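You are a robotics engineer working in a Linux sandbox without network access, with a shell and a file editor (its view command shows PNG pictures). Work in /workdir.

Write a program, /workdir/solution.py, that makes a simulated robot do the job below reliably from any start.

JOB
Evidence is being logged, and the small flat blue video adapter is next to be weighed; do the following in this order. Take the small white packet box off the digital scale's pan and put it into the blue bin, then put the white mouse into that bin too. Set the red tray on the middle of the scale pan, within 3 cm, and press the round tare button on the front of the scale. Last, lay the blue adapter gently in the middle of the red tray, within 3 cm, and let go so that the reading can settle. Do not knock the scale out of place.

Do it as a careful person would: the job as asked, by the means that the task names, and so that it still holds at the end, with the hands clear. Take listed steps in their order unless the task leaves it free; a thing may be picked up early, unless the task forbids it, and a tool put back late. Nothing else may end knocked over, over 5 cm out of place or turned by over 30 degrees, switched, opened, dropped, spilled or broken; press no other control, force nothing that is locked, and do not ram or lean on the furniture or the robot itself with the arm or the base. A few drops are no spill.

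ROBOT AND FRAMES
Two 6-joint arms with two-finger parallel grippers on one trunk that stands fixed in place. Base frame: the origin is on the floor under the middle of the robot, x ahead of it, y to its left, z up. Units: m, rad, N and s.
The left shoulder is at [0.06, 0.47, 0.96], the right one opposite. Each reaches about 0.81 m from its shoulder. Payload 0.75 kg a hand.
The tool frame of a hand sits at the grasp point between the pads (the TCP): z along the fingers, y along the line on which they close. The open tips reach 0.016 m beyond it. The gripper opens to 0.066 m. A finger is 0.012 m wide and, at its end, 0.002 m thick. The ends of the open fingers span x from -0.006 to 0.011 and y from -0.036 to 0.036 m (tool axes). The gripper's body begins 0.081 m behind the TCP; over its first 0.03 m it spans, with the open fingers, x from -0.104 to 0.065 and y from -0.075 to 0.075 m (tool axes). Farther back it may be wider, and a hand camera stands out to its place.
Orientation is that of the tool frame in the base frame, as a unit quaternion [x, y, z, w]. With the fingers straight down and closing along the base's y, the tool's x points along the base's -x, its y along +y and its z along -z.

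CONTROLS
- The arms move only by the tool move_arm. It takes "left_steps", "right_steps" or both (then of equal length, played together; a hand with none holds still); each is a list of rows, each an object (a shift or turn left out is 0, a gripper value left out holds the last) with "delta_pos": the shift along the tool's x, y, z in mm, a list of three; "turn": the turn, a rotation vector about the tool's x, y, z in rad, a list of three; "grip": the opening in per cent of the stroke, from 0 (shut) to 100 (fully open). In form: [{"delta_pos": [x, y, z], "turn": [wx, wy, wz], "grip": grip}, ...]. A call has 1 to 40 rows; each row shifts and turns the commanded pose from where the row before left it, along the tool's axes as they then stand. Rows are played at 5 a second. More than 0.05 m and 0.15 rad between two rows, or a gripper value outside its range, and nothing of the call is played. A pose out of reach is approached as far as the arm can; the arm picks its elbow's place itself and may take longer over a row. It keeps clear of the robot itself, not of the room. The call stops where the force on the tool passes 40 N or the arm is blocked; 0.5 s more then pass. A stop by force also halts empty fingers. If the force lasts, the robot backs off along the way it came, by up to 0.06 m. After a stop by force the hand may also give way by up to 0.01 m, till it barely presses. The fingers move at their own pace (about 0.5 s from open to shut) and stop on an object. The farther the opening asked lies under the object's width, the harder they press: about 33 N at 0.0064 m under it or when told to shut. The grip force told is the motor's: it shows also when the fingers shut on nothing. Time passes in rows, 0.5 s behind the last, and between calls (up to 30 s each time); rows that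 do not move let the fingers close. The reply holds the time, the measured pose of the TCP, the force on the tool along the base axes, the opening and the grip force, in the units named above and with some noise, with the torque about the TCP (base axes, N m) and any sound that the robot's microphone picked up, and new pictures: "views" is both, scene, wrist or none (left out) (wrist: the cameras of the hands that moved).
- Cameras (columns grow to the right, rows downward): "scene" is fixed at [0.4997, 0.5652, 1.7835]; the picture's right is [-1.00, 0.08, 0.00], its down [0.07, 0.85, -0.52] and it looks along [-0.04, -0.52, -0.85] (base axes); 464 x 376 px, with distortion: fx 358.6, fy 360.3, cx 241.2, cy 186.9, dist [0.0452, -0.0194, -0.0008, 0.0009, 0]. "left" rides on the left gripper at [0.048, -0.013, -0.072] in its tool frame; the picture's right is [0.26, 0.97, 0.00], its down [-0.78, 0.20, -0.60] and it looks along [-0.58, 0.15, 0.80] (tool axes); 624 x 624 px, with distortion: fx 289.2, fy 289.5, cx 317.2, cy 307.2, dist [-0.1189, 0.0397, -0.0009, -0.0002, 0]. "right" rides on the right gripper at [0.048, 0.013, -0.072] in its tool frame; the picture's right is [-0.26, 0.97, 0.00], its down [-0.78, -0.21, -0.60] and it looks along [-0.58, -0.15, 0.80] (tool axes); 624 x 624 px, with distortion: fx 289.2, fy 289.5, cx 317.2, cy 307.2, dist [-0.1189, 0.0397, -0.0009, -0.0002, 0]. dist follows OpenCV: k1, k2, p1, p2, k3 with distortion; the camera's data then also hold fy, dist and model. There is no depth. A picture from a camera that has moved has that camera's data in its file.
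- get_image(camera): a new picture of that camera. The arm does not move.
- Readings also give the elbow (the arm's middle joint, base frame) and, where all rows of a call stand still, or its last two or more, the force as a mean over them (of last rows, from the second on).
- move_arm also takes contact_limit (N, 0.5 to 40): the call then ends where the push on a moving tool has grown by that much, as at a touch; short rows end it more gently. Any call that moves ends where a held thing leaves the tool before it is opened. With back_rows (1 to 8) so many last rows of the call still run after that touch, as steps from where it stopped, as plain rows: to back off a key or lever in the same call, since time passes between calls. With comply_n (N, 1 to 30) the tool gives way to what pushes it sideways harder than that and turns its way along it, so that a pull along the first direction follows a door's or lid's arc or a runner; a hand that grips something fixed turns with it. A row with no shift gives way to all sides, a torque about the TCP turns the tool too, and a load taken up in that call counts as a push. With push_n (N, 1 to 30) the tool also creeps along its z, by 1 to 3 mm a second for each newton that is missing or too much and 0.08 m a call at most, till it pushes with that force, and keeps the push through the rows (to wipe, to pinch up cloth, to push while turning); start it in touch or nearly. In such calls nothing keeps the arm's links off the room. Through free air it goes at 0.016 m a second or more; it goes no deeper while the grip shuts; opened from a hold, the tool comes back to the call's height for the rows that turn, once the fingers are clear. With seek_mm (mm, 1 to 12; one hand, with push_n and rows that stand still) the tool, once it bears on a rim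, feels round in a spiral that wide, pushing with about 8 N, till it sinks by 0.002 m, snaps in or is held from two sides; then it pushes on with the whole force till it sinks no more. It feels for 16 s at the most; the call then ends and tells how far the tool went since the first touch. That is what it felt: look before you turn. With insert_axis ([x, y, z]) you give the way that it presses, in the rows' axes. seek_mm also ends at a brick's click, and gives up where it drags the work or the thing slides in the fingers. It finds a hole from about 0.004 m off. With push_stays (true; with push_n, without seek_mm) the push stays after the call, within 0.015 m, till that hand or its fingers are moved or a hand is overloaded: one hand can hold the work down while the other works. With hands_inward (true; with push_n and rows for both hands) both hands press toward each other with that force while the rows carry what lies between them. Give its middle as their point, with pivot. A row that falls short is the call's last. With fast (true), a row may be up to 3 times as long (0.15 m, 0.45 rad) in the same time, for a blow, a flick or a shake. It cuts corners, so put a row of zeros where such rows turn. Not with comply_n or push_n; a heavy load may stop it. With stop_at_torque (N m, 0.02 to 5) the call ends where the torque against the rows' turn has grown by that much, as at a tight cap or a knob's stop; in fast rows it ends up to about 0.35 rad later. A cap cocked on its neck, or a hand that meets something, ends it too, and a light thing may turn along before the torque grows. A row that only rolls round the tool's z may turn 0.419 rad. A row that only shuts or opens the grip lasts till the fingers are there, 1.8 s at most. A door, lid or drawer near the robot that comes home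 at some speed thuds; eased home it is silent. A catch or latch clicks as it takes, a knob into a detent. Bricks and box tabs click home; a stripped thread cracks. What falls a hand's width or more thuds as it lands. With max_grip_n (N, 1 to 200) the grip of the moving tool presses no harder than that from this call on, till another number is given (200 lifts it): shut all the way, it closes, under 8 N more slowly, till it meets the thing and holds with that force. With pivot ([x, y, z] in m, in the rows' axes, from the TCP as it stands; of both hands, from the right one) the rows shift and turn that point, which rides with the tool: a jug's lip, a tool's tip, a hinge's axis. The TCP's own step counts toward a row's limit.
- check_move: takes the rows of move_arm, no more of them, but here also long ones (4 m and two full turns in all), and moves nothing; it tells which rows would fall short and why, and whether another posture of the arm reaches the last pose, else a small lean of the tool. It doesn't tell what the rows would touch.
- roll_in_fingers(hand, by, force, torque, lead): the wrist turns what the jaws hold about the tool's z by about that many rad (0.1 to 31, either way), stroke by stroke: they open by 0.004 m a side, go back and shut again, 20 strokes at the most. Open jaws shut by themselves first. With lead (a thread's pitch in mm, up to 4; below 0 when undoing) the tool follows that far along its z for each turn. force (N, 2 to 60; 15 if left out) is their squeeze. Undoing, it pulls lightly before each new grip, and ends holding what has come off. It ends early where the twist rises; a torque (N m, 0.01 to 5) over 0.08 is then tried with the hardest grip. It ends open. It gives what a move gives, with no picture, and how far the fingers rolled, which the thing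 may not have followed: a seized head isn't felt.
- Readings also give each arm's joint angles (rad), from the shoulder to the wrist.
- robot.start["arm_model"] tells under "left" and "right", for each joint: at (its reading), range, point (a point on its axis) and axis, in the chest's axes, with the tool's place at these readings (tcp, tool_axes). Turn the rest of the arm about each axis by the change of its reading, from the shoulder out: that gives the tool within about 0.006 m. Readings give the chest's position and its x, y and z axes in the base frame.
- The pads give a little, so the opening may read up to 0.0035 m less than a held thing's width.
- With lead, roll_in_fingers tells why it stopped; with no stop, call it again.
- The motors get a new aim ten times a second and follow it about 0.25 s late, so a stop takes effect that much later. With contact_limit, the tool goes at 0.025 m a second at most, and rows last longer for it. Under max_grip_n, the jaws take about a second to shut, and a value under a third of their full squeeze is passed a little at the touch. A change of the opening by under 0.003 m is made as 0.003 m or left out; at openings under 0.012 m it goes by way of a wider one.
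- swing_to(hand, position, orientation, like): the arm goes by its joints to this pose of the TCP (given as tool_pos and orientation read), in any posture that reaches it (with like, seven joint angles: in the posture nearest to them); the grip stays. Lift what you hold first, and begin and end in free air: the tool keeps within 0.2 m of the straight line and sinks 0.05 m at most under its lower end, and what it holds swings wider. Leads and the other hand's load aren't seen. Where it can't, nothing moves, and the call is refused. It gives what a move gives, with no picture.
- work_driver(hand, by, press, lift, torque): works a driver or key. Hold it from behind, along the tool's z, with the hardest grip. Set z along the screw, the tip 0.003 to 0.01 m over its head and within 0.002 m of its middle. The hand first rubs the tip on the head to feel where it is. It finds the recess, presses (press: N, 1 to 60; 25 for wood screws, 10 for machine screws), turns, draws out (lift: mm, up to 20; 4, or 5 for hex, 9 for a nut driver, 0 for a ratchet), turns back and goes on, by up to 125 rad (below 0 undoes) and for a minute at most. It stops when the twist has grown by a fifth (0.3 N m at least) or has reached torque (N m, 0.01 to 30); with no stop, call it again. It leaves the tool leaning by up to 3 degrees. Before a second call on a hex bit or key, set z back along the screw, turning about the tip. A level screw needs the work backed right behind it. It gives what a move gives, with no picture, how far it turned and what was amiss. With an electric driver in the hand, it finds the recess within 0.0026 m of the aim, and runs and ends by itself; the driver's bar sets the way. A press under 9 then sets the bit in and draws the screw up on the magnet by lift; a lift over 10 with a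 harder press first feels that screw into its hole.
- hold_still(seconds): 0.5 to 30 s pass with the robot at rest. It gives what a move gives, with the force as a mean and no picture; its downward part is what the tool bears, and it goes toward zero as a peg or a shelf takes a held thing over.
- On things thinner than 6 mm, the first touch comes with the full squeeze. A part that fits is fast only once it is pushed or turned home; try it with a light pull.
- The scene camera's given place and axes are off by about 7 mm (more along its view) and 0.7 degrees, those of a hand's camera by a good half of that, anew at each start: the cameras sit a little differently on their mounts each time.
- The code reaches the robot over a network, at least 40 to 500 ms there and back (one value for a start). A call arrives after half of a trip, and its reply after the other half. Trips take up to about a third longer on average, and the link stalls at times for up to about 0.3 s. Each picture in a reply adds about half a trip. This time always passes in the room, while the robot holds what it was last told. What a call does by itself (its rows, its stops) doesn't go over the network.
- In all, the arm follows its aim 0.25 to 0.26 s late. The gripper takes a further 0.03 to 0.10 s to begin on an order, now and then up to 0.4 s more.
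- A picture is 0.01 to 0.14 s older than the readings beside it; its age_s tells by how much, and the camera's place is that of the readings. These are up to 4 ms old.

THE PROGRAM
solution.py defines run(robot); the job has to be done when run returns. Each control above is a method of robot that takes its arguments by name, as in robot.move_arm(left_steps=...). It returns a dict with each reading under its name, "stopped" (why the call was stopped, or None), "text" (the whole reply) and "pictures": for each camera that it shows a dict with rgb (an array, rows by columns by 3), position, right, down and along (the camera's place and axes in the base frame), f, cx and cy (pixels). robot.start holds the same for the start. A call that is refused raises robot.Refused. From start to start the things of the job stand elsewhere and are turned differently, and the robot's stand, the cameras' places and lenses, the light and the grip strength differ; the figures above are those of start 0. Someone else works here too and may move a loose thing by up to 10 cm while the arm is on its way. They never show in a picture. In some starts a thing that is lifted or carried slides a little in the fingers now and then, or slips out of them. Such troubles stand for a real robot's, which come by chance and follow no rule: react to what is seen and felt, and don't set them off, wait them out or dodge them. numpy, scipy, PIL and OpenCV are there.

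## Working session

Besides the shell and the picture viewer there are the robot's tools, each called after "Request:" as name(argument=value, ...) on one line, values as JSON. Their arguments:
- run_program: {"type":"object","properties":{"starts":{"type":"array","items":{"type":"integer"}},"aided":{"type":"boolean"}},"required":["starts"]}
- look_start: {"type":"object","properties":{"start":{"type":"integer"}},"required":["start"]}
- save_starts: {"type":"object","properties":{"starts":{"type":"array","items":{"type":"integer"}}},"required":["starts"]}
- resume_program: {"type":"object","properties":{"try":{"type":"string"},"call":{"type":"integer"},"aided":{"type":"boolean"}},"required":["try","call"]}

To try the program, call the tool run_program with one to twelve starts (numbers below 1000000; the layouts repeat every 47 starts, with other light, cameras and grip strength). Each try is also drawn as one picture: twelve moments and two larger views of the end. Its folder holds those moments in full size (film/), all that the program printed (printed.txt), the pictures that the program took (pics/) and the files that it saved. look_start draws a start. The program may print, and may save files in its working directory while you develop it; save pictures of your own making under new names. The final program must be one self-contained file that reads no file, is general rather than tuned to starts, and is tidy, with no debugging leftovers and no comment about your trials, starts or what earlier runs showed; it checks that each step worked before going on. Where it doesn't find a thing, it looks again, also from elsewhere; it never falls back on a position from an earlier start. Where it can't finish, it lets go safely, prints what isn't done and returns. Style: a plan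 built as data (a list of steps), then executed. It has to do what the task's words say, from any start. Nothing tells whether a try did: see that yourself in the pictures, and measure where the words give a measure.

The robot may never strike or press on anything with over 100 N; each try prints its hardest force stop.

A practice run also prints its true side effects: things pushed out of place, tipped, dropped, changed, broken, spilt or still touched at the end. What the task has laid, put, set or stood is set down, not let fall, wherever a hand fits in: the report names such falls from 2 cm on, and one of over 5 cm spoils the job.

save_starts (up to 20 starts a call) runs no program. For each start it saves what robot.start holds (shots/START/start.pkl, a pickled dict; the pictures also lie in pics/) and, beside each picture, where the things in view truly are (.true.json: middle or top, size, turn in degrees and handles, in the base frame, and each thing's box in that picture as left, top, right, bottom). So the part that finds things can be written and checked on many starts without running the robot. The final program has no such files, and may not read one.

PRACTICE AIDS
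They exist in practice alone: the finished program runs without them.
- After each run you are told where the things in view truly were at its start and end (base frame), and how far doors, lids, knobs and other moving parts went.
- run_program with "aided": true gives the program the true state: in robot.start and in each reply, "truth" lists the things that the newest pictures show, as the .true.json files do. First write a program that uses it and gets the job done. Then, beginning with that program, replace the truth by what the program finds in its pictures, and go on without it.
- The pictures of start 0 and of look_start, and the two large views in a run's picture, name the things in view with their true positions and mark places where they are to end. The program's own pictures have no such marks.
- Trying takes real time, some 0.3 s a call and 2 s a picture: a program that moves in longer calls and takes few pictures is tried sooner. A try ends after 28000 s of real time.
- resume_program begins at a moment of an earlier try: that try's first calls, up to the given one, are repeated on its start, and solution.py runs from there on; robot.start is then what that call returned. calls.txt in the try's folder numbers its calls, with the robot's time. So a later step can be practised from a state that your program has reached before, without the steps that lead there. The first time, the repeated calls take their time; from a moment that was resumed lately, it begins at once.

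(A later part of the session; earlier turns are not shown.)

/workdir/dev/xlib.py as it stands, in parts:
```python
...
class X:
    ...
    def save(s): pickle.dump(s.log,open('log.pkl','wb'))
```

Request:
run_program(starts=[313,322,283,284,285,287,289,294,300,304,311,316], aided=false)

```text
start 313: the program ran to its end; ended at 472 s after 119 calls; force stops 0; side effects: boxed was dropped, not set down; screen wipes box was let fall 16 cm into its place; picture: runs/020_start313/film.png
truly, at the start (base frame, m): screen wipes box middle [0.51, 0.24, 1.0], turned 180.0 degrees; parts bin middle [0.604, -0.054, 0.885], turned 5.0 degrees; mouse middle [0.367, 0.065, 0.857], turned 144.0 degrees; reject tray middle [0.401, -0.104, 0.852], turned 180.0 degrees; parcel scale pan top [0.51, 0.31, 0.945], turned -90.0 degrees; parcel scale tare button middle [0.346, 0.25, 0.904], slid to -0.0 (shut 0.0, open 0.002); video adapter middle [0.534, 0.514, 0.848], turned -109.0 degrees; parcel scale middle [0.49, 0.31, 1.05], turned -90.0 degrees; tied power cable middle [0.64, -0.6, 1.199], turned -175.0 degrees; mouse middle [0.52, -0.4, 0.857], turned -95.0 degrees; desktop computer middle [0.675, -0.6, 1.015], turned -90.0 degrees
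truly, at the end (base frame, m): screen wipes box middle [0.627, -0.009, 0.881], turned 25.0 degrees; parts bin middle [0.605, -0.054, 0.885], turned 5.0 degrees; mouse middle [0.651, -0.095, 0.861], turned 160.0 degrees; reject tray middle [0.513, 0.306, 0.957], turned 165.0 degrees; parcel scale pan top [0.51, 0.31, 0.945], turned -90.0 degrees; parcel scale tare button middle [0.346, 0.25, 0.904], slid to -0.0 (shut 0.0, open 0.002); video adapter middle [0.517, 0.304, 0.956], turned 87.0 degrees; parcel scale middle [0.49, 0.31, 1.05], turned -90.0 degrees; mouse middle [0.52, -0.4, 0.857], turned -95.0 degrees; desktop computer middle [0.675, -0.6, 1.015], turned -90.0 degrees
truly, parts that move: parcel scale tare button slides from 0 (shut) to 2 (open) mm: -0 at the start, -0 to 2 on the way, -0 at the end; second near repair desk laptop lid turns from 0 (shut) to 130 (open) degrees: -0 at the start, -0 to -0 on the way, -0 at the end
put the box into the bin: the box slipped out of the fingers
put the mouse into the bin: the mouse is not where it was

start 322: the program ran to its end; ended at 683 s after 209 calls; force stops 0; side effects: boxed was dropped, not set down; screen wipes box was let fall 6 cm into its place; picture: runs/020_start322/film.png
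truly, at the start (base frame, m): screen wipes box middle [0.51, 0.14, 1.0], turned 180.0 degrees; parts bin middle [0.611, -0.089, 0.885], turned -93.0 degrees; mouse middle [0.433, -0.045, 0.857], turned 10.0 degrees; reject tray middle [0.41, -0.241, 0.852], turned 180.0 degrees; parcel scale pan top [0.51, 0.21, 0.945], turned -90.0 degrees; parcel scale tare button middle [0.346, 0.15, 0.904], slid to -0.0 (shut 0.0, open 0.002); video adapter middle [0.538, 0.443, 0.848], turned -78.0 degrees; parcel scale middle [0.49, 0.21, 1.05], turned -90.0 degrees
truly, at the end (base frame, m): screen wipes box middle [0.643, -0.091, 0.899], turned 38.0 degrees; parts bin middle [0.61, -0.088, 0.885], turned -93.0 degrees; reject tray middle [0.505, 0.212, 0.957], turned -33.0 degrees; parcel scale pan top [0.51, 0.21, 0.945], turned -90.0 degrees; parcel scale tare button middle [0.346, 0.15, 0.904], slid to -0.0 (shut 0.0, open 0.002); video adapter middle [0.506, 0.213, 0.956], turned -33.0 degrees; mouse middle [0.52, -0.5, 0.857], turned -95.0 degrees; parcel scale middle [0.49, 0.21, 1.05], turned -90.0 degrees; note pad middle [0.45, 0.8, 0.87], turned -160.0 degrees
truly, parts that move: parcel scale tare button slides from 0 (shut) to 2 (open) mm: -0 at the start, -0 to 2 on the way, -0 at the end; second near repair desk laptop lid turns from 0 (shut) to 130 (open) degrees: -0 at the start, -0 to -0 on the way, -0 at the end
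put the box into the bin: the box has slid in the fingers
put the box into the bin: the box slipped out of the fingers
put the mouse into the bin: the mouse slipped out of the fingers
put the mouse into the bin: the mouse slipped out of the fingers
put the tray on the scale: the tray is not where it was
put the adapter into the tray: the adapter slipped out of the fingers

start 283: the program ran to its end; ended at 315 s after 115 calls; force stops 0; side effects: none; picture: runs/020_start283/film.png
truly, at the start (base frame, m): screen wipes box middle [0.51, -0.06, 1.0], turned 180.0 degrees; parts bin middle [0.58, -0.27, 0.885], turned 180.0 degrees; mouse middle [0.346, -0.309, 0.857], turned -65.0 degrees; reject tray middle [0.435, -0.429, 0.852], turned 180.0 degrees; parcel scale pan top [0.51, 0.01, 0.945], turned -90.0 degrees; parcel scale tare button middle [0.346, -0.05, 0.904], slid to -0.0 (shut 0.0, open 0.002); video adapter middle [0.453, 0.312, 0.848], turned 170.0 degrees; note pad middle [0.45, 0.6, 0.87], turned -160.0 degrees; parcel scale middle [0.49, 0.01, 1.05], turned -90.0 degrees; second near repair desk laptop lid middle [0.57, 0.57, 0.864], turned to -0.0 degrees (shut 0.0, open 130.0); laptop middle [0.57, 0.57, 0.849], turned -176.0 degrees; laptop power adapter middle [0.63, 0.56, 0.887], turned -172.0 degrees
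truly, at the end (base frame, m): screen wipes box middle [0.611, -0.317, 0.899], turned -168.0 degrees; parts bin middle [0.58, -0.27, 0.885], turned 180.0 degrees; mouse middle [0.58, -0.241, 0.861], turned -138.0 degrees; reject tray middle [0.511, 0.004, 0.957], turned -114.0 degrees; parcel scale pan top [0.51, 0.01, 0.945], turned -90.0 degrees; parcel scale tare button middle [0.346, -0.05, 0.904], slid to -0.0 (shut 0.0, open 0.002); video adapter middle [0.511, 0.005, 0.956], turned -113.0 degrees; second near repair desk laptop lid middle [0.57, 0.57, 0.864], turned to -0.0 degrees (shut 0.0, open 130.0)
truly, parts that move: parcel scale tare button slides from 0 (shut) to 2 (open) mm: -0 at the start, -0 to 2 on the way, -0 at the end; second near repair desk laptop lid turns from 0 (shut) to 130 (open) degrees: -0 at the start, -0 to -0 on the way, -0 at the end

start 284: the program ran to its end; ended at 342 s after 123 calls; force stops 0; side effects: none; picture: runs/020_start284/film.png
truly, at the start (base frame, m): screen wipes box middle [0.51, 0.04, 1.0], turned 180.0 degrees; parts bin middle [0.601, -0.22, 0.885], turned -94.0 degrees; mouse middle [0.364, -0.139, 0.857], turned -71.0 degrees; reject tray middle [0.436, -0.385, 0.852], turned 180.0 degrees; parcel scale tare button middle [0.346, 0.05, 0.904], slid to -0.0 (shut 0.0, open 0.002); video adapter middle [0.43, 0.42, 0.848], turned 174.0 degrees; note pad middle [0.45, 0.7, 0.87], turned -160.0 degrees; parcel scale middle [0.49, 0.11, 1.05], turned -90.0 degrees; second near repair desk laptop lid middle [0.57, 0.67, 0.864], turned to -0.0 degrees (shut 0.0, open 130.0); laptop middle [0.57, 0.67, 0.849], turned -176.0 degrees; laptop power adapter middle [0.63, 0.66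, 0.887], turned -172.0 degrees
truly, at the end (base frame, m): screen wipes box middle [0.649, -0.211, 0.899], turned 175.0 degrees; parts bin middle [0.601, -0.22, 0.885], turned -94.0 degrees; mouse middle [0.559, -0.207, 0.861], turned -59.0 degrees; reject tray middle [0.513, 0.11, 0.957], turned 115.0 degrees; parcel scale pan top [0.51, 0.11, 0.945], turned -90.0 degrees; parcel scale tare button middle [0.346, 0.05, 0.904], slid to -0.0 (shut 0.0, open 0.002); video adapter middle [0.511, 0.108, 0.956], turned -66.0 degrees; note pad middle [0.45, 0.7, 0.87], turned -160.0 degrees; mouse middle [0.52, -0.6, 0.857], turned -95.0 degrees; second near repair desk laptop lid middle [0.57, 0.67, 0.864], turned to -0.0 degrees (shut 0.0, open 130.0); laptop middle [0.57, 0.67, 0.849], turned -176.0 degrees; laptop power adapter middle [0.63, 0.66, 0.887], turned -172.0 degrees
truly, parts that move: parcel scale tare button slides from 0 (shut) to 2 (open) mm: -0 at the start, -0 to 2 on the way, -0 at the end; second near repair desk laptop lid turns from 0 (shut) to 130 (open) degrees: -0 at the start, -0 to -0 on the way, -0 at the end

start 285: the program ran to its end; ended at 381 s after 124 calls; force stops 0; side effects: none; picture: runs/020_start285/film.png
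truly, at the start (base frame, m): screen wipes box middle [0.51, 0.04, 1.0], turned 180.0 degrees; parts bin middle [0.643, -0.282, 0.885], turned -176.0 degrees; mouse middle [0.417, -0.181, 0.857], turned -94.0 degrees; reject tray middle [0.437, -0.337, 0.852], turned 180.0 degrees; parcel scale pan top [0.51, 0.11, 0.945], turned -90.0 degrees; parcel scale tare button middle [0.346, 0.05, 0.904], slid to -0.0 (shut 0.0, open 0.002); video adapter middle [0.43, 0.426, 0.848], turned -81.0 degrees; parcel scale middle [0.49, 0.11, 1.05], turned -90.0 degrees
truly, at the end (base frame, m): screen wipes box middle [0.676, -0.234, 0.899], turned -104.0 degrees; parts bin middle [0.643, -0.282, 0.885], turned -176.0 degrees; mouse middle [0.63, -0.31, 0.861], turned -88.0 degrees; reject tray middle [0.509, 0.106, 0.957], turned -115.0 degrees; parcel scale pan top [0.51, 0.11, 0.945], turned -90.0 degrees; parcel scale tare button middle [0.346, 0.05, 0.904], slid to -0.0 (shut 0.0, open 0.002); video adapter middle [0.51, 0.105, 0.956], turned -115.0 degrees; mouse middle [0.52, -0.6, 0.857], turned -95.0 degrees; second near repair desk laptop lid middle [0.57, 0.67, 0.864], turned to -0.0 degrees (shut 0.0, open 130.0)
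truly, parts that move: parcel scale tare button slides from 0 (shut) to 2 (open) mm: -0 at the start, -0 to 2 on the way, -0 at the end; second near repair desk laptop lid turns from 0 (shut) to 130 (open) degrees: -0 at the start, -0 to -0 on the way, -0 at the end
put the mouse into the bin: the mouse is not where it was

start 287: the program ran to its end; ended at 381 s after 121 calls; force stops 0; side effects: none; picture: runs/020_start287/film.png
truly, at the start (base frame, m): screen wipes box middle [0.51, 0.04, 1.0], turned 180.0 degrees; parts bin middle [0.635, -0.197, 0.885], turned -96.0 degrees; mouse middle [0.39, -0.252, 0.857], turned 22.0 degrees; reject tray middle [0.427, -0.417, 0.852], turned 180.0 degrees; parcel scale pan top [0.51, 0.11, 0.945], turned -90.0 degrees; parcel scale tare button middle [0.346, 0.05, 0.904], slid to -0.0 (shut 0.0, open 0.002); video adapter middle [0.389, 0.431, 0.848], turned -156.0 degrees; parcel scale middle [0.49, 0.11, 1.05], turned -90.0 degrees
truly, at the end (base frame, m): screen wipes box middle [0.682, -0.221, 0.899], turned 168.0 degrees; parts bin middle [0.635, -0.197, 0.885], turned -96.0 degrees; mouse middle [0.598, -0.193, 0.861], turned 105.0 degrees; reject tray middle [0.51, 0.113, 0.957], turned 115.0 degrees; parcel scale pan top [0.51, 0.11, 0.945], turned -90.0 degrees; parcel scale tare button middle [0.346, 0.05, 0.904], slid to -0.0 (shut 0.0, open 0.002); video adapter middle [0.51, 0.11, 0.956], turned 114.0 degrees; note pad middle [0.45, 0.7, 0.87], turned -160.0 degrees; mouse middle [0.52, -0.6, 0.857], turned -95.0 degrees; second near repair desk laptop lid middle [0.57, 0.67, 0.864], turned to -0.0 degrees (shut 0.0, open 130.0); laptop middle [0.57, 0.67, 0.849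], turned -176.0 degrees; laptop power adapter middle [0.63, 0.66, 0.887], turned -172.0 degrees
truly, parts that move: parcel scale tare button slides from 0 (shut) to 2 (open) mm: -0 at the start, -0 to 2 on the way, -0 at the end; second near repair desk laptop lid turns from 0 (shut) to 130 (open) degrees: -0 at the start, -0 to -0 on the way, -0 at the end
put the mouse into the bin: the mouse is not where it was

start 289: the program ran to its end; ended at 378 s after 123 calls; force stops 0; side effects: none; picture: runs/020_start289/film.png
truly, at the start (base frame, m): screen wipes box middle [0.51, 0.04, 1.0], turned 180.0 degrees; parts bin middle [0.56, -0.179, 0.885], turned 94.0 degrees; mouse middle [0.372, -0.305, 0.857], turned -92.0 degrees; reject tray middle [0.435, -0.394, 0.852], turned 180.0 degrees; parcel scale pan top [0.51, 0.11, 0.945], turned -90.0 degrees; parcel scale tare button middle [0.346, 0.05, 0.904], slid to -0.0 (shut 0.0, open 0.002); video adapter middle [0.538, 0.392, 0.848], turned 94.0 degrees; note pad middle [0.45, 0.7, 0.87], turned -160.0 degrees; parcel scale middle [0.49, 0.11, 1.05], turned -90.0 degrees; second near repair desk laptop lid middle [0.57, 0.67, 0.864], turned to -0.0 degrees (shut 0.0, open 130.0); laptop middle [0.57, 0.67, 0.849], turned -176.0 degrees; laptop power adapter middle [0.63, 0.66, 0.887], turned -172.0 degrees
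truly, at the end (base frame, m): screen wipes box middle [0.624, -0.197, 0.899], turned -89.0 degrees; parts bin middle [0.56, -0.179, 0.885], turned 94.0 degrees; mouse middle [0.524, -0.18, 0.861], turned -107.0 degrees; reject tray middle [0.511, 0.111, 0.957], turned 113.0 degrees; parcel scale pan top [0.51, 0.11, 0.945], turned -90.0 degrees; parcel scale tare button middle [0.346, 0.05, 0.904], slid to -0.0 (shut 0.0, open 0.002); video adapter middle [0.512, 0.11, 0.956], turned 113.0 degrees; note pad middle [0.45, 0.7, 0.87], turned -160.0 degrees; mouse middle [0.52, -0.6, 0.857], turned -95.0 degrees; second near repair desk laptop lid middle [0.57, 0.67, 0.864], turned to -0.0 degrees (shut 0.0, open 130.0); laptop middle [0.57, 0.67, 0.849], turned -176.0 degrees; laptop power adapter middle [0.63, 0.66, 0.887], turned -172.0 degrees
truly, parts that move: parcel scale tare button slides from 0 (shut) to 2 (open) mm: -0 at the start, -0 to 2 on the way, -0 at the end; second near repair desk laptop lid turns from 0 (shut) to 130 (open) degrees: -0 at the start, -0 to -0 on the way, -0 at the end
put the box into the bin: the box has slid in the fingers
put the box into the bin: the box is not where it was

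start 294: the program ran to its end; ended at 357 s after 125 calls; force stops 0; side effects: none; picture: runs/020_start294/film.png
truly, at the start (base frame, m): screen wipes box middle [0.51, 0.04, 1.0], turned 180.0 degrees; parts bin middle [0.578, -0.179, 0.885], turned 82.0 degrees; mouse middle [0.383, -0.173, 0.857], turned 106.0 degrees; reject tray middle [0.433, -0.381, 0.852], turned 180.0 degrees; parcel scale pan top [0.51, 0.11, 0.945], turned -90.0 degrees; parcel scale tare button middle [0.346, 0.05, 0.904], slid to -0.0 (shut 0.0, open 0.002); video adapter middle [0.457, 0.435, 0.848], turned -100.0 degrees; parcel scale middle [0.49, 0.11, 1.05], turned -90.0 degrees
truly, at the end (base frame, m): screen wipes box middle [0.64, -0.198, 0.899], turned -98.0 degrees; parts bin middle [0.578, -0.179, 0.885], turned 82.0 degrees; mouse middle [0.542, -0.178, 0.861], turned -118.0 degrees; reject tray middle [0.513, 0.113, 0.957], turned 117.0 degrees; parcel scale pan top [0.51, 0.11, 0.945], turned -90.0 degrees; parcel scale tare button middle [0.346, 0.05, 0.904], slid to -0.0 (shut 0.0, open 0.002); video adapter middle [0.517, 0.109, 0.956], turned 118.0 degrees; mouse middle [0.52, -0.6, 0.857], turned -95.0 degrees; second near repair desk laptop lid middle [0.57, 0.67, 0.864], turned to -0.0 degrees (shut 0.0, open 130.0)
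truly, parts that move: parcel scale tare button slides from 0 (shut) to 2 (open) mm: -0 at the start, -0 to 2 on the way, -0 at the end; second near repair desk laptop lid turns from 0 (shut) to 130 (open) degrees: -0 at the start, -0 to -0 on the way, -0 at the end

start 300: the program ran to its end; ended at 386 s after 124 calls; force stops 0; side effects: none; picture: runs/020_start300/film.png
truly, at the start (base frame, m): screen wipes box middle [0.51, 0.04, 1.0], turned 180.0 degrees; parts bin middle [0.632, -0.268, 0.885], turned 16.0 degrees; mouse middle [0.42, -0.216, 0.857], turned 11.0 degrees; reject tray middle [0.43, -0.381, 0.852], turned 180.0 degrees; parcel scale pan top [0.51, 0.11, 0.945], turned -90.0 degrees; parcel scale tare button middle [0.346, 0.05, 0.904], slid to -0.0 (shut 0.0, open 0.002); video adapter middle [0.526, 0.323, 0.848], turned 162.0 degrees; note pad middle [0.45, 0.7, 0.87], turned -160.0 degrees; second near repair desk laptop lid middle [0.57, 0.67, 0.864], turned to -0.0 degrees (shut 0.0, open 130.0); laptop middle [0.57, 0.67, 0.849], turned -176.0 degrees; laptop power adapter middle [0.63, 0.66, 0.887], turned -172.0 degrees; parcel scale middle [0.49, 0.11, 1.05], turned -90.0 degrees
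truly, at the end (base frame, m): screen wipes box middle [0.636, -0.224, 0.899], turned -95.0 degrees; parts bin middle [0.632, -0.268, 0.885], turned 16.0 degrees; mouse middle [0.663, -0.307, 0.861], turned -33.0 degrees; reject tray middle [0.505, 0.11, 0.957], turned 114.0 degrees; parcel scale pan top [0.51, 0.11, 0.945], turned -90.0 degrees; parcel scale tare button middle [0.346, 0.05, 0.904], slid to -0.0 (shut 0.0, open 0.002); video adapter middle [0.504, 0.11, 0.956], turned -68.0 degrees; note pad middle [0.45, 0.7, 0.87], turned -160.0 degrees; mouse middle [0.52, -0.6, 0.857], turned -95.0 degrees; second near repair desk laptop lid middle [0.57, 0.67, 0.864], turned to -0.0 degrees (shut 0.0, open 130.0); laptop middle [0.57, 0.67, 0.849], turned -176.0 degrees; laptop power adapter middle [0.63, 0.66, 0.887], turned -172.0 degrees
truly, parts that move: parcel scale tare button slides from 0 (shut) to 2 (open) mm: -0 at the start, -0 to 2 on the way, -0 at the end; second near repair desk laptop lid turns from 0 (shut) to 130 (open) degrees: -0 at the start, -0 to -0 on the way, -0 at the end
put the adapter into the tray: the adapter is not where it was

start 304: the program ran to its end; ended at 488 s after 143 calls; force stops 0; side effects: none; picture: runs/020_start304/film.png
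truly, at the start (base frame, m): screen wipes box middle [0.51, 0.04, 1.0], turned 180.0 degrees; parts bin middle [0.625, -0.217, 0.885], turned 158.0 degrees; mouse middle [0.38, -0.16, 0.857], turned -49.0 degrees; reject tray middle [0.426, -0.42, 0.852], turned 180.0 degrees; parcel scale pan top [0.51, 0.11, 0.945], turned -90.0 degrees; parcel scale tare button middle [0.346, 0.05, 0.904], slid to -0.0 (shut 0.0, open 0.002); video adapter middle [0.497, 0.377, 0.848], turned -128.0 degrees; parcel scale middle [0.49, 0.11, 1.05], turned -90.0 degrees
truly, at the end (base frame, m): screen wipes box middle [0.633, -0.159, 0.899], turned -12.0 degrees; parts bin middle [0.625, -0.217, 0.885], turned 158.0 degrees; mouse middle [0.606, -0.253, 0.861], turned 166.0 degrees; reject tray middle [0.511, 0.108, 0.957], turned 114.0 degrees; parcel scale pan top [0.51, 0.11, 0.945], turned -90.0 degrees; parcel scale tare button middle [0.346, 0.05, 0.904], slid to -0.0 (shut 0.0, open 0.002); video adapter middle [0.511, 0.107, 0.956], turned -66.0 degrees; note pad middle [0.45, 0.7, 0.87], turned -160.0 degrees; mouse middle [0.52, -0.6, 0.857], turned -95.0 degrees; second near repair desk laptop lid middle [0.57, 0.67, 0.864], turned to -0.0 degrees (shut 0.0, open 130.0); laptop middle [0.57, 0.67, 0.849], turned -176.0 degrees; laptop power adapter middle [0.63, 0.66, 0.887], turned -172.0 degrees
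truly, parts that move: parcel scale tare button slides from 0 (shut) to 2 (open) mm: -0 at the start, -0 to 2 on the way, -0 at the end; second near repair desk laptop lid turns from 0 (shut) to 130 (open) degrees: -0 at the start, -0 to -0 on the way, -0 at the end
put the box into the bin: the box is not where it was

start 311: the program ran to its end; ended at 352 s after 116 calls; force stops 0; side effects: none; picture: runs/020_start311/film.png
truly, at the start (base frame, m): screen wipes box middle [0.51, 0.04, 1.0], turned 180.0 degrees; parts bin middle [0.602, -0.177, 0.885], turned 107.0 degrees; mouse middle [0.399, -0.233, 0.857], turned -82.0 degrees; reject tray middle [0.436, -0.353, 0.852], turned 180.0 degrees; parcel scale pan top [0.51, 0.11, 0.945], turned -90.0 degrees; parcel scale tare button middle [0.346, 0.05, 0.904], slid to -0.0 (shut 0.0, open 0.002); video adapter middle [0.435, 0.442, 0.848], turned 23.0 degrees; parcel scale middle [0.49, 0.11, 1.05], turned -90.0 degrees
truly, at the end (base frame, m): screen wipes box middle [0.661, -0.194, 0.899], turned 172.0 degrees; parts bin middle [0.602, -0.177, 0.885], turned 107.0 degrees; mouse middle [0.569, -0.193, 0.861], turned -69.0 degrees; reject tray middle [0.51, 0.11, 0.957], turned -115.0 degrees; parcel scale pan top [0.51, 0.11, 0.945], turned -90.0 degrees; parcel scale tare button middle [0.346, 0.05, 0.904], slid to -0.0 (shut 0.0, open 0.002); video adapter middle [0.511, 0.11, 0.956], turned 65.0 degrees; mouse middle [0.52, -0.6, 0.857], turned -95.0 degrees; second near repair desk laptop lid middle [0.57, 0.67, 0.864], turned to -0.0 degrees (shut 0.0, open 130.0)
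truly, parts that move: parcel scale tare button slides from 0 (shut) to 2 (open) mm: -0 at the start, -0 to 2 on the way, -0 at the end; second near repair desk laptop lid turns from 0 (shut) to 130 (open) degrees: -0 at the start, -0 to -0 on the way, -0 at the end

start 316: the program ran to its end; ended at 697 s after 195 calls; force stops 0; side effects: none; picture: runs/020_start316/film.png
truly, at the start (base frame, m): screen wipes box middle [0.56, 0.09, 1.0], turned 180.0 degrees; parts bin middle [0.674, -0.169, 0.885], turned -4.0 degrees; mouse middle [0.462, -0.151, 0.857], turned -40.0 degrees; reject tray middle [0.456, -0.292, 0.852], turned 180.0 degrees; parcel scale pan top [0.56, 0.16, 0.945], turned -90.0 degrees; parcel scale tare button middle [0.396, 0.1, 0.904], slid to -0.0 (shut 0.0, open 0.002); video adapter middle [0.466, 0.49, 0.848], turned -130.0 degrees; parcel scale middle [0.54, 0.16, 1.05], turned -90.0 degrees
truly, at the end (base frame, m): screen wipes box middle [0.702, -0.125, 0.899], turned 52.0 degrees; parts bin middle [0.674, -0.169, 0.885], turned -5.0 degrees; mouse middle [0.652, -0.211, 0.861], turned 89.0 degrees; reject tray middle [0.561, 0.157, 0.957], turned -49.0 degrees; parcel scale pan top [0.56, 0.16, 0.945], turned -90.0 degrees; parcel scale tare button middle [0.396, 0.1, 0.904], slid to -0.0 (shut 0.0, open 0.002); video adapter middle [0.561, 0.158, 0.956], turned -59.0 degrees; mouse middle [0.57, -0.55, 0.857], turned -95.0 degrees
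truly, parts that move: parcel scale tare button slides from 0 (shut) to 2 (open) mm: -0 at the start, -0 to 2 on the way, -0 at the end; second near repair desk laptop lid turns from 0 (shut) to 130 (open) degrees: -0 at the start, -0 to -0 on the way, -0 at the end
put the tray on the scale: the tray is not where it was
put the adapter into the tray: the adapter slipped out of the fingers
```

View /workdir/runs/020_start313/film.png

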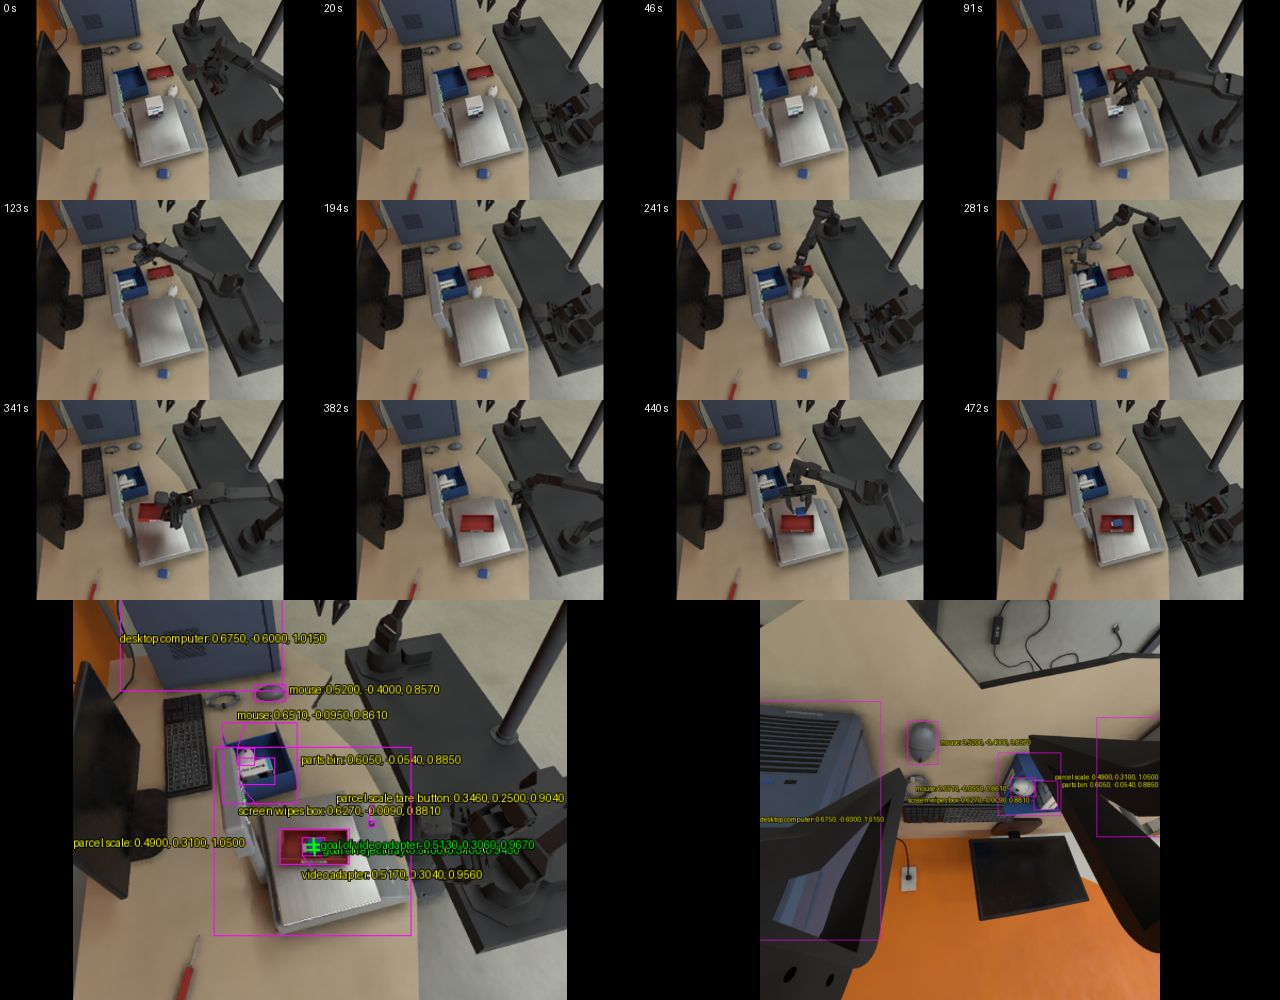

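```bash
cd /workdir/runs; for s in 313 322; do echo == $s; head -62 020_start$s/calls.txt | awk '{printf "%s:%s:%s ",$1,$2,substr($4,1,1)}'; echo; ls 020_start$s/pics | grep png | head -32 | tr '\n' ' '; echo; done; for r in 0{14,15,16,18,19}_*; do grep -H -B1 "SETBACK.*slipped\|SETBACK.*slid" $r/dbg.txt | grep SETBACK; done | cut -c1-100
```

```text
== 313
1:5.7:m 2:8.7:m 3:9.0:g 4:9.8:g 5:19.8:g 6:20.9:g 7:24.4:g 8:25.4:g 9:39.9:m 10:40.3:g 11:45.8:m 12:46.1:g 13:80.5:m 14:84.3:m 15:85.5:m 16:85.9:g 17:88.7:m 18:90.3:m 19:90.7:g 20:93.3:m 21:95.8:m 22:97.0:m 23:99.4:m 24:101.5:m 25:101.8:g 26:122.5:m 27:129.6:m 28:129.9:g 29:164.7:m 30:173.0:m 31:173.3:g 32:193.6:m 33:197.8:m 34:198.2:g 35:226.1:m 36:231.1:m 37:231.5:g 38:235.6:m 39:237.2:m 40:237.5:g 41:241.3:m 42:243.7:m 43:245.2:m 44:247.2:m 45:247.5:g 46:264.8:m 47:265.1:g 48:266.6:g 49:269.6:m 50:273.8:m 51:275.6:m 52:275.9:g 53:280.9:m 54:284.0:m 55:285.5:m 56:288.7:m 57:289.0:g 58:303.4:m 59:306.5:m 60:312.1:m 61:313.4:m 62:313.8:g 
000_left.png 000_right.png 000_scene.png 004_scene.png 005_right.png 006_scene.png 007_left.png 008_scene.png 009_right.png 012_right.png 015_right.png 021_left.png 024_left.png 033_left.png 038_left.png 042_right.png 046_left.png 050_right.png 053_right.png 059_right.png 062_right.png 063_scene.png 067_right.png 073_right.png 079_left.png 082_left.png 088_left.png 091_left.png 092_scene.png 097_left.png 102_left.png 105_left.png 
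== 322
1:7.1:m 2:13.5:m 3:13.7:g 4:14.3:g 5:24.2:g 6:25.3:g 7:28.8:g 8:33.5:m 9:33.6:g 10:42.5:m 11:46.9:m 12:47.1:g 13:53.9:m 14:54.1:g 15:92.8:m 16:94.5:m 17:94.7:g 18:96.9:m 19:98.4:m 20:98.6:g 21:100.7:m 22:103.2:m 23:104.8:m 24:107.3:m 25:107.4:g 26:138.7:m 27:145.8:m 28:146.0:g 29:147.7:g 30:151.2:m 31:154.5:m 32:156.2:m 33:156.3:g 34:158.8:m 35:163.2:m 36:164.5:m 37:170.0:m 38:170.2:g 39:190.7:m 40:199.6:m 41:200.9:m 42:201.0:g 43:203.1:m 44:204.8:m 45:204.9:g 46:208.6:m 47:211.7:m 48:213.6:m 49:218.5:m 50:218.6:g 51:240.4:m 52:244.1:m 53:244.3:g 54:247.4:g 55:266.7:m 56:267.9:m 57:268.1:g 58:269.2:g 59:271.8:m 60:273.7:m 61:275.0:m 62:279.1:m 
000_left.png 000_right.png 000_scene.png 005_scene.png 006_right.png 007_scene.png 008_left.png 009_scene.png 011_right.png 015_left.png 018_left.png 022_left.png 026_left.png 032_left.png 036_left.png 037_scene.png 042_left.png 048_left.png 054_right.png 057_right.png 063_right.png 067_right.png 068_scene.png 072_right.png 073_scene.png 078_right.png 082_right.png 085_right.png 092_right.png 095_right.png 099_right.png 105_right.png 
015_start33/dbg.txt:SETBACK the adapter slipped out of the fingers
016_start40/dbg.txt:SETBACK the box slipped out of the fingers
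016_start43/dbg.txt:SETBACK the tray slipped out of the fingers
016_start43/dbg.txt:SETBACK the adapter slipped out of the fingers
016_start43/dbg.txt:SETBACK the adapter slipped out of the fingers
016_start46/dbg.txt:SETBACK the adapter slipped out of the fingers
016_start5/dbg.txt:SETBACK the box has slid in the fingers
016_start5/dbg.txt:SETBACK the tray slipped out of the fingers
016_start5/dbg.txt:SETBACK the tray slipped out of the fingers
018_start125/dbg.txt:SETBACK the box slipped out of the fingers
019_start125/dbg.txt:SETBACK the adapter slipped out of the fingers
019_start203/dbg.txt:SETBACK the adapter slipped out of the fingers
```

```bash
cd /workdir/runs && python3 -c "
from PIL import Image,ImageDraw
fs=[('313',f) for f in ['024_left','033_left','038_left','042_right']]+[('322',f) for f in ['032_left','036_left','042_left','048_left','054_right','057_right','063_right','067_right','072_right','078_right','082_right','085_right']]
im=Image.new('RGB',(1800,1800))
for i,(s,f) in enumerate(fs):
    a=Image.open('020_start%s/pics/%s.png'%(s,f)).convert('RGB').resize((450,450));ImageDraw.Draw(a).text((5,5),s+' '+f,fill=(255,255,0))
    im.paste(a,(450*(i%4),450*(i//4)))
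im.save('/tmp/m.png')"; sed -n 60,125p 020_start322/calls.txt | awk '{printf "%s:%s:%s ",$1,$2,substr($4,1,1)}'; ls 020_start322/film
```

```text
60:273.7:m 61:275.0:m 62:279.1:m 63:279.3:g 64:293.4:m 65:294.5:m 66:294.7:g 67:297.8:m 68:299.2:m 69:299.4:g 70:303.1:m 71:305.6:m 72:307.4:m 73:309.9:m 74:312.8:m 75:312.9:g 76:323.4:m 77:324.5:m 78:324.7:g 79:327.9:m 80:329.3:m 81:329.5:g 82:333.4:m 83:335.9:m 84:337.7:m 85:340.0:m 86:343.9:m 87:344.1:g 88:356.5:m 89:356.6:g 90:360.2:m 91:361.7:m 92:361.8:g 93:365.1:m 94:367.5:m 95:369.4:m 96:371.3:m 97:371.5:g 98:381.9:m 99:382.1:g 100:383.2:g 101:385.6:m 102:387.5:m 103:389.2:m 104:389.4:g 105:391.6:m 106:394.5:m 107:395.7:m 108:398.8:m 109:399.0:g 110:430.3:m 111:431.8:m 112:431.9:g 113:435.2:m 114:436.7:m 115:437.8:m 116:437.9:g 117:440.9:m 118:443.2:m 119:444.3:m 120:445.6:m 121:447.4:m 122:447.6:g 123:466.7:m 124:468.9:m 125:470.0:m 00_0s.png
01_24s.png
02_54s.png
03_139s.png
04_165s.png
05_240s.png
06_269s.png
07_356s.png
08_430s.png
09_529s.png
10_605s.png
11_683s.png
```

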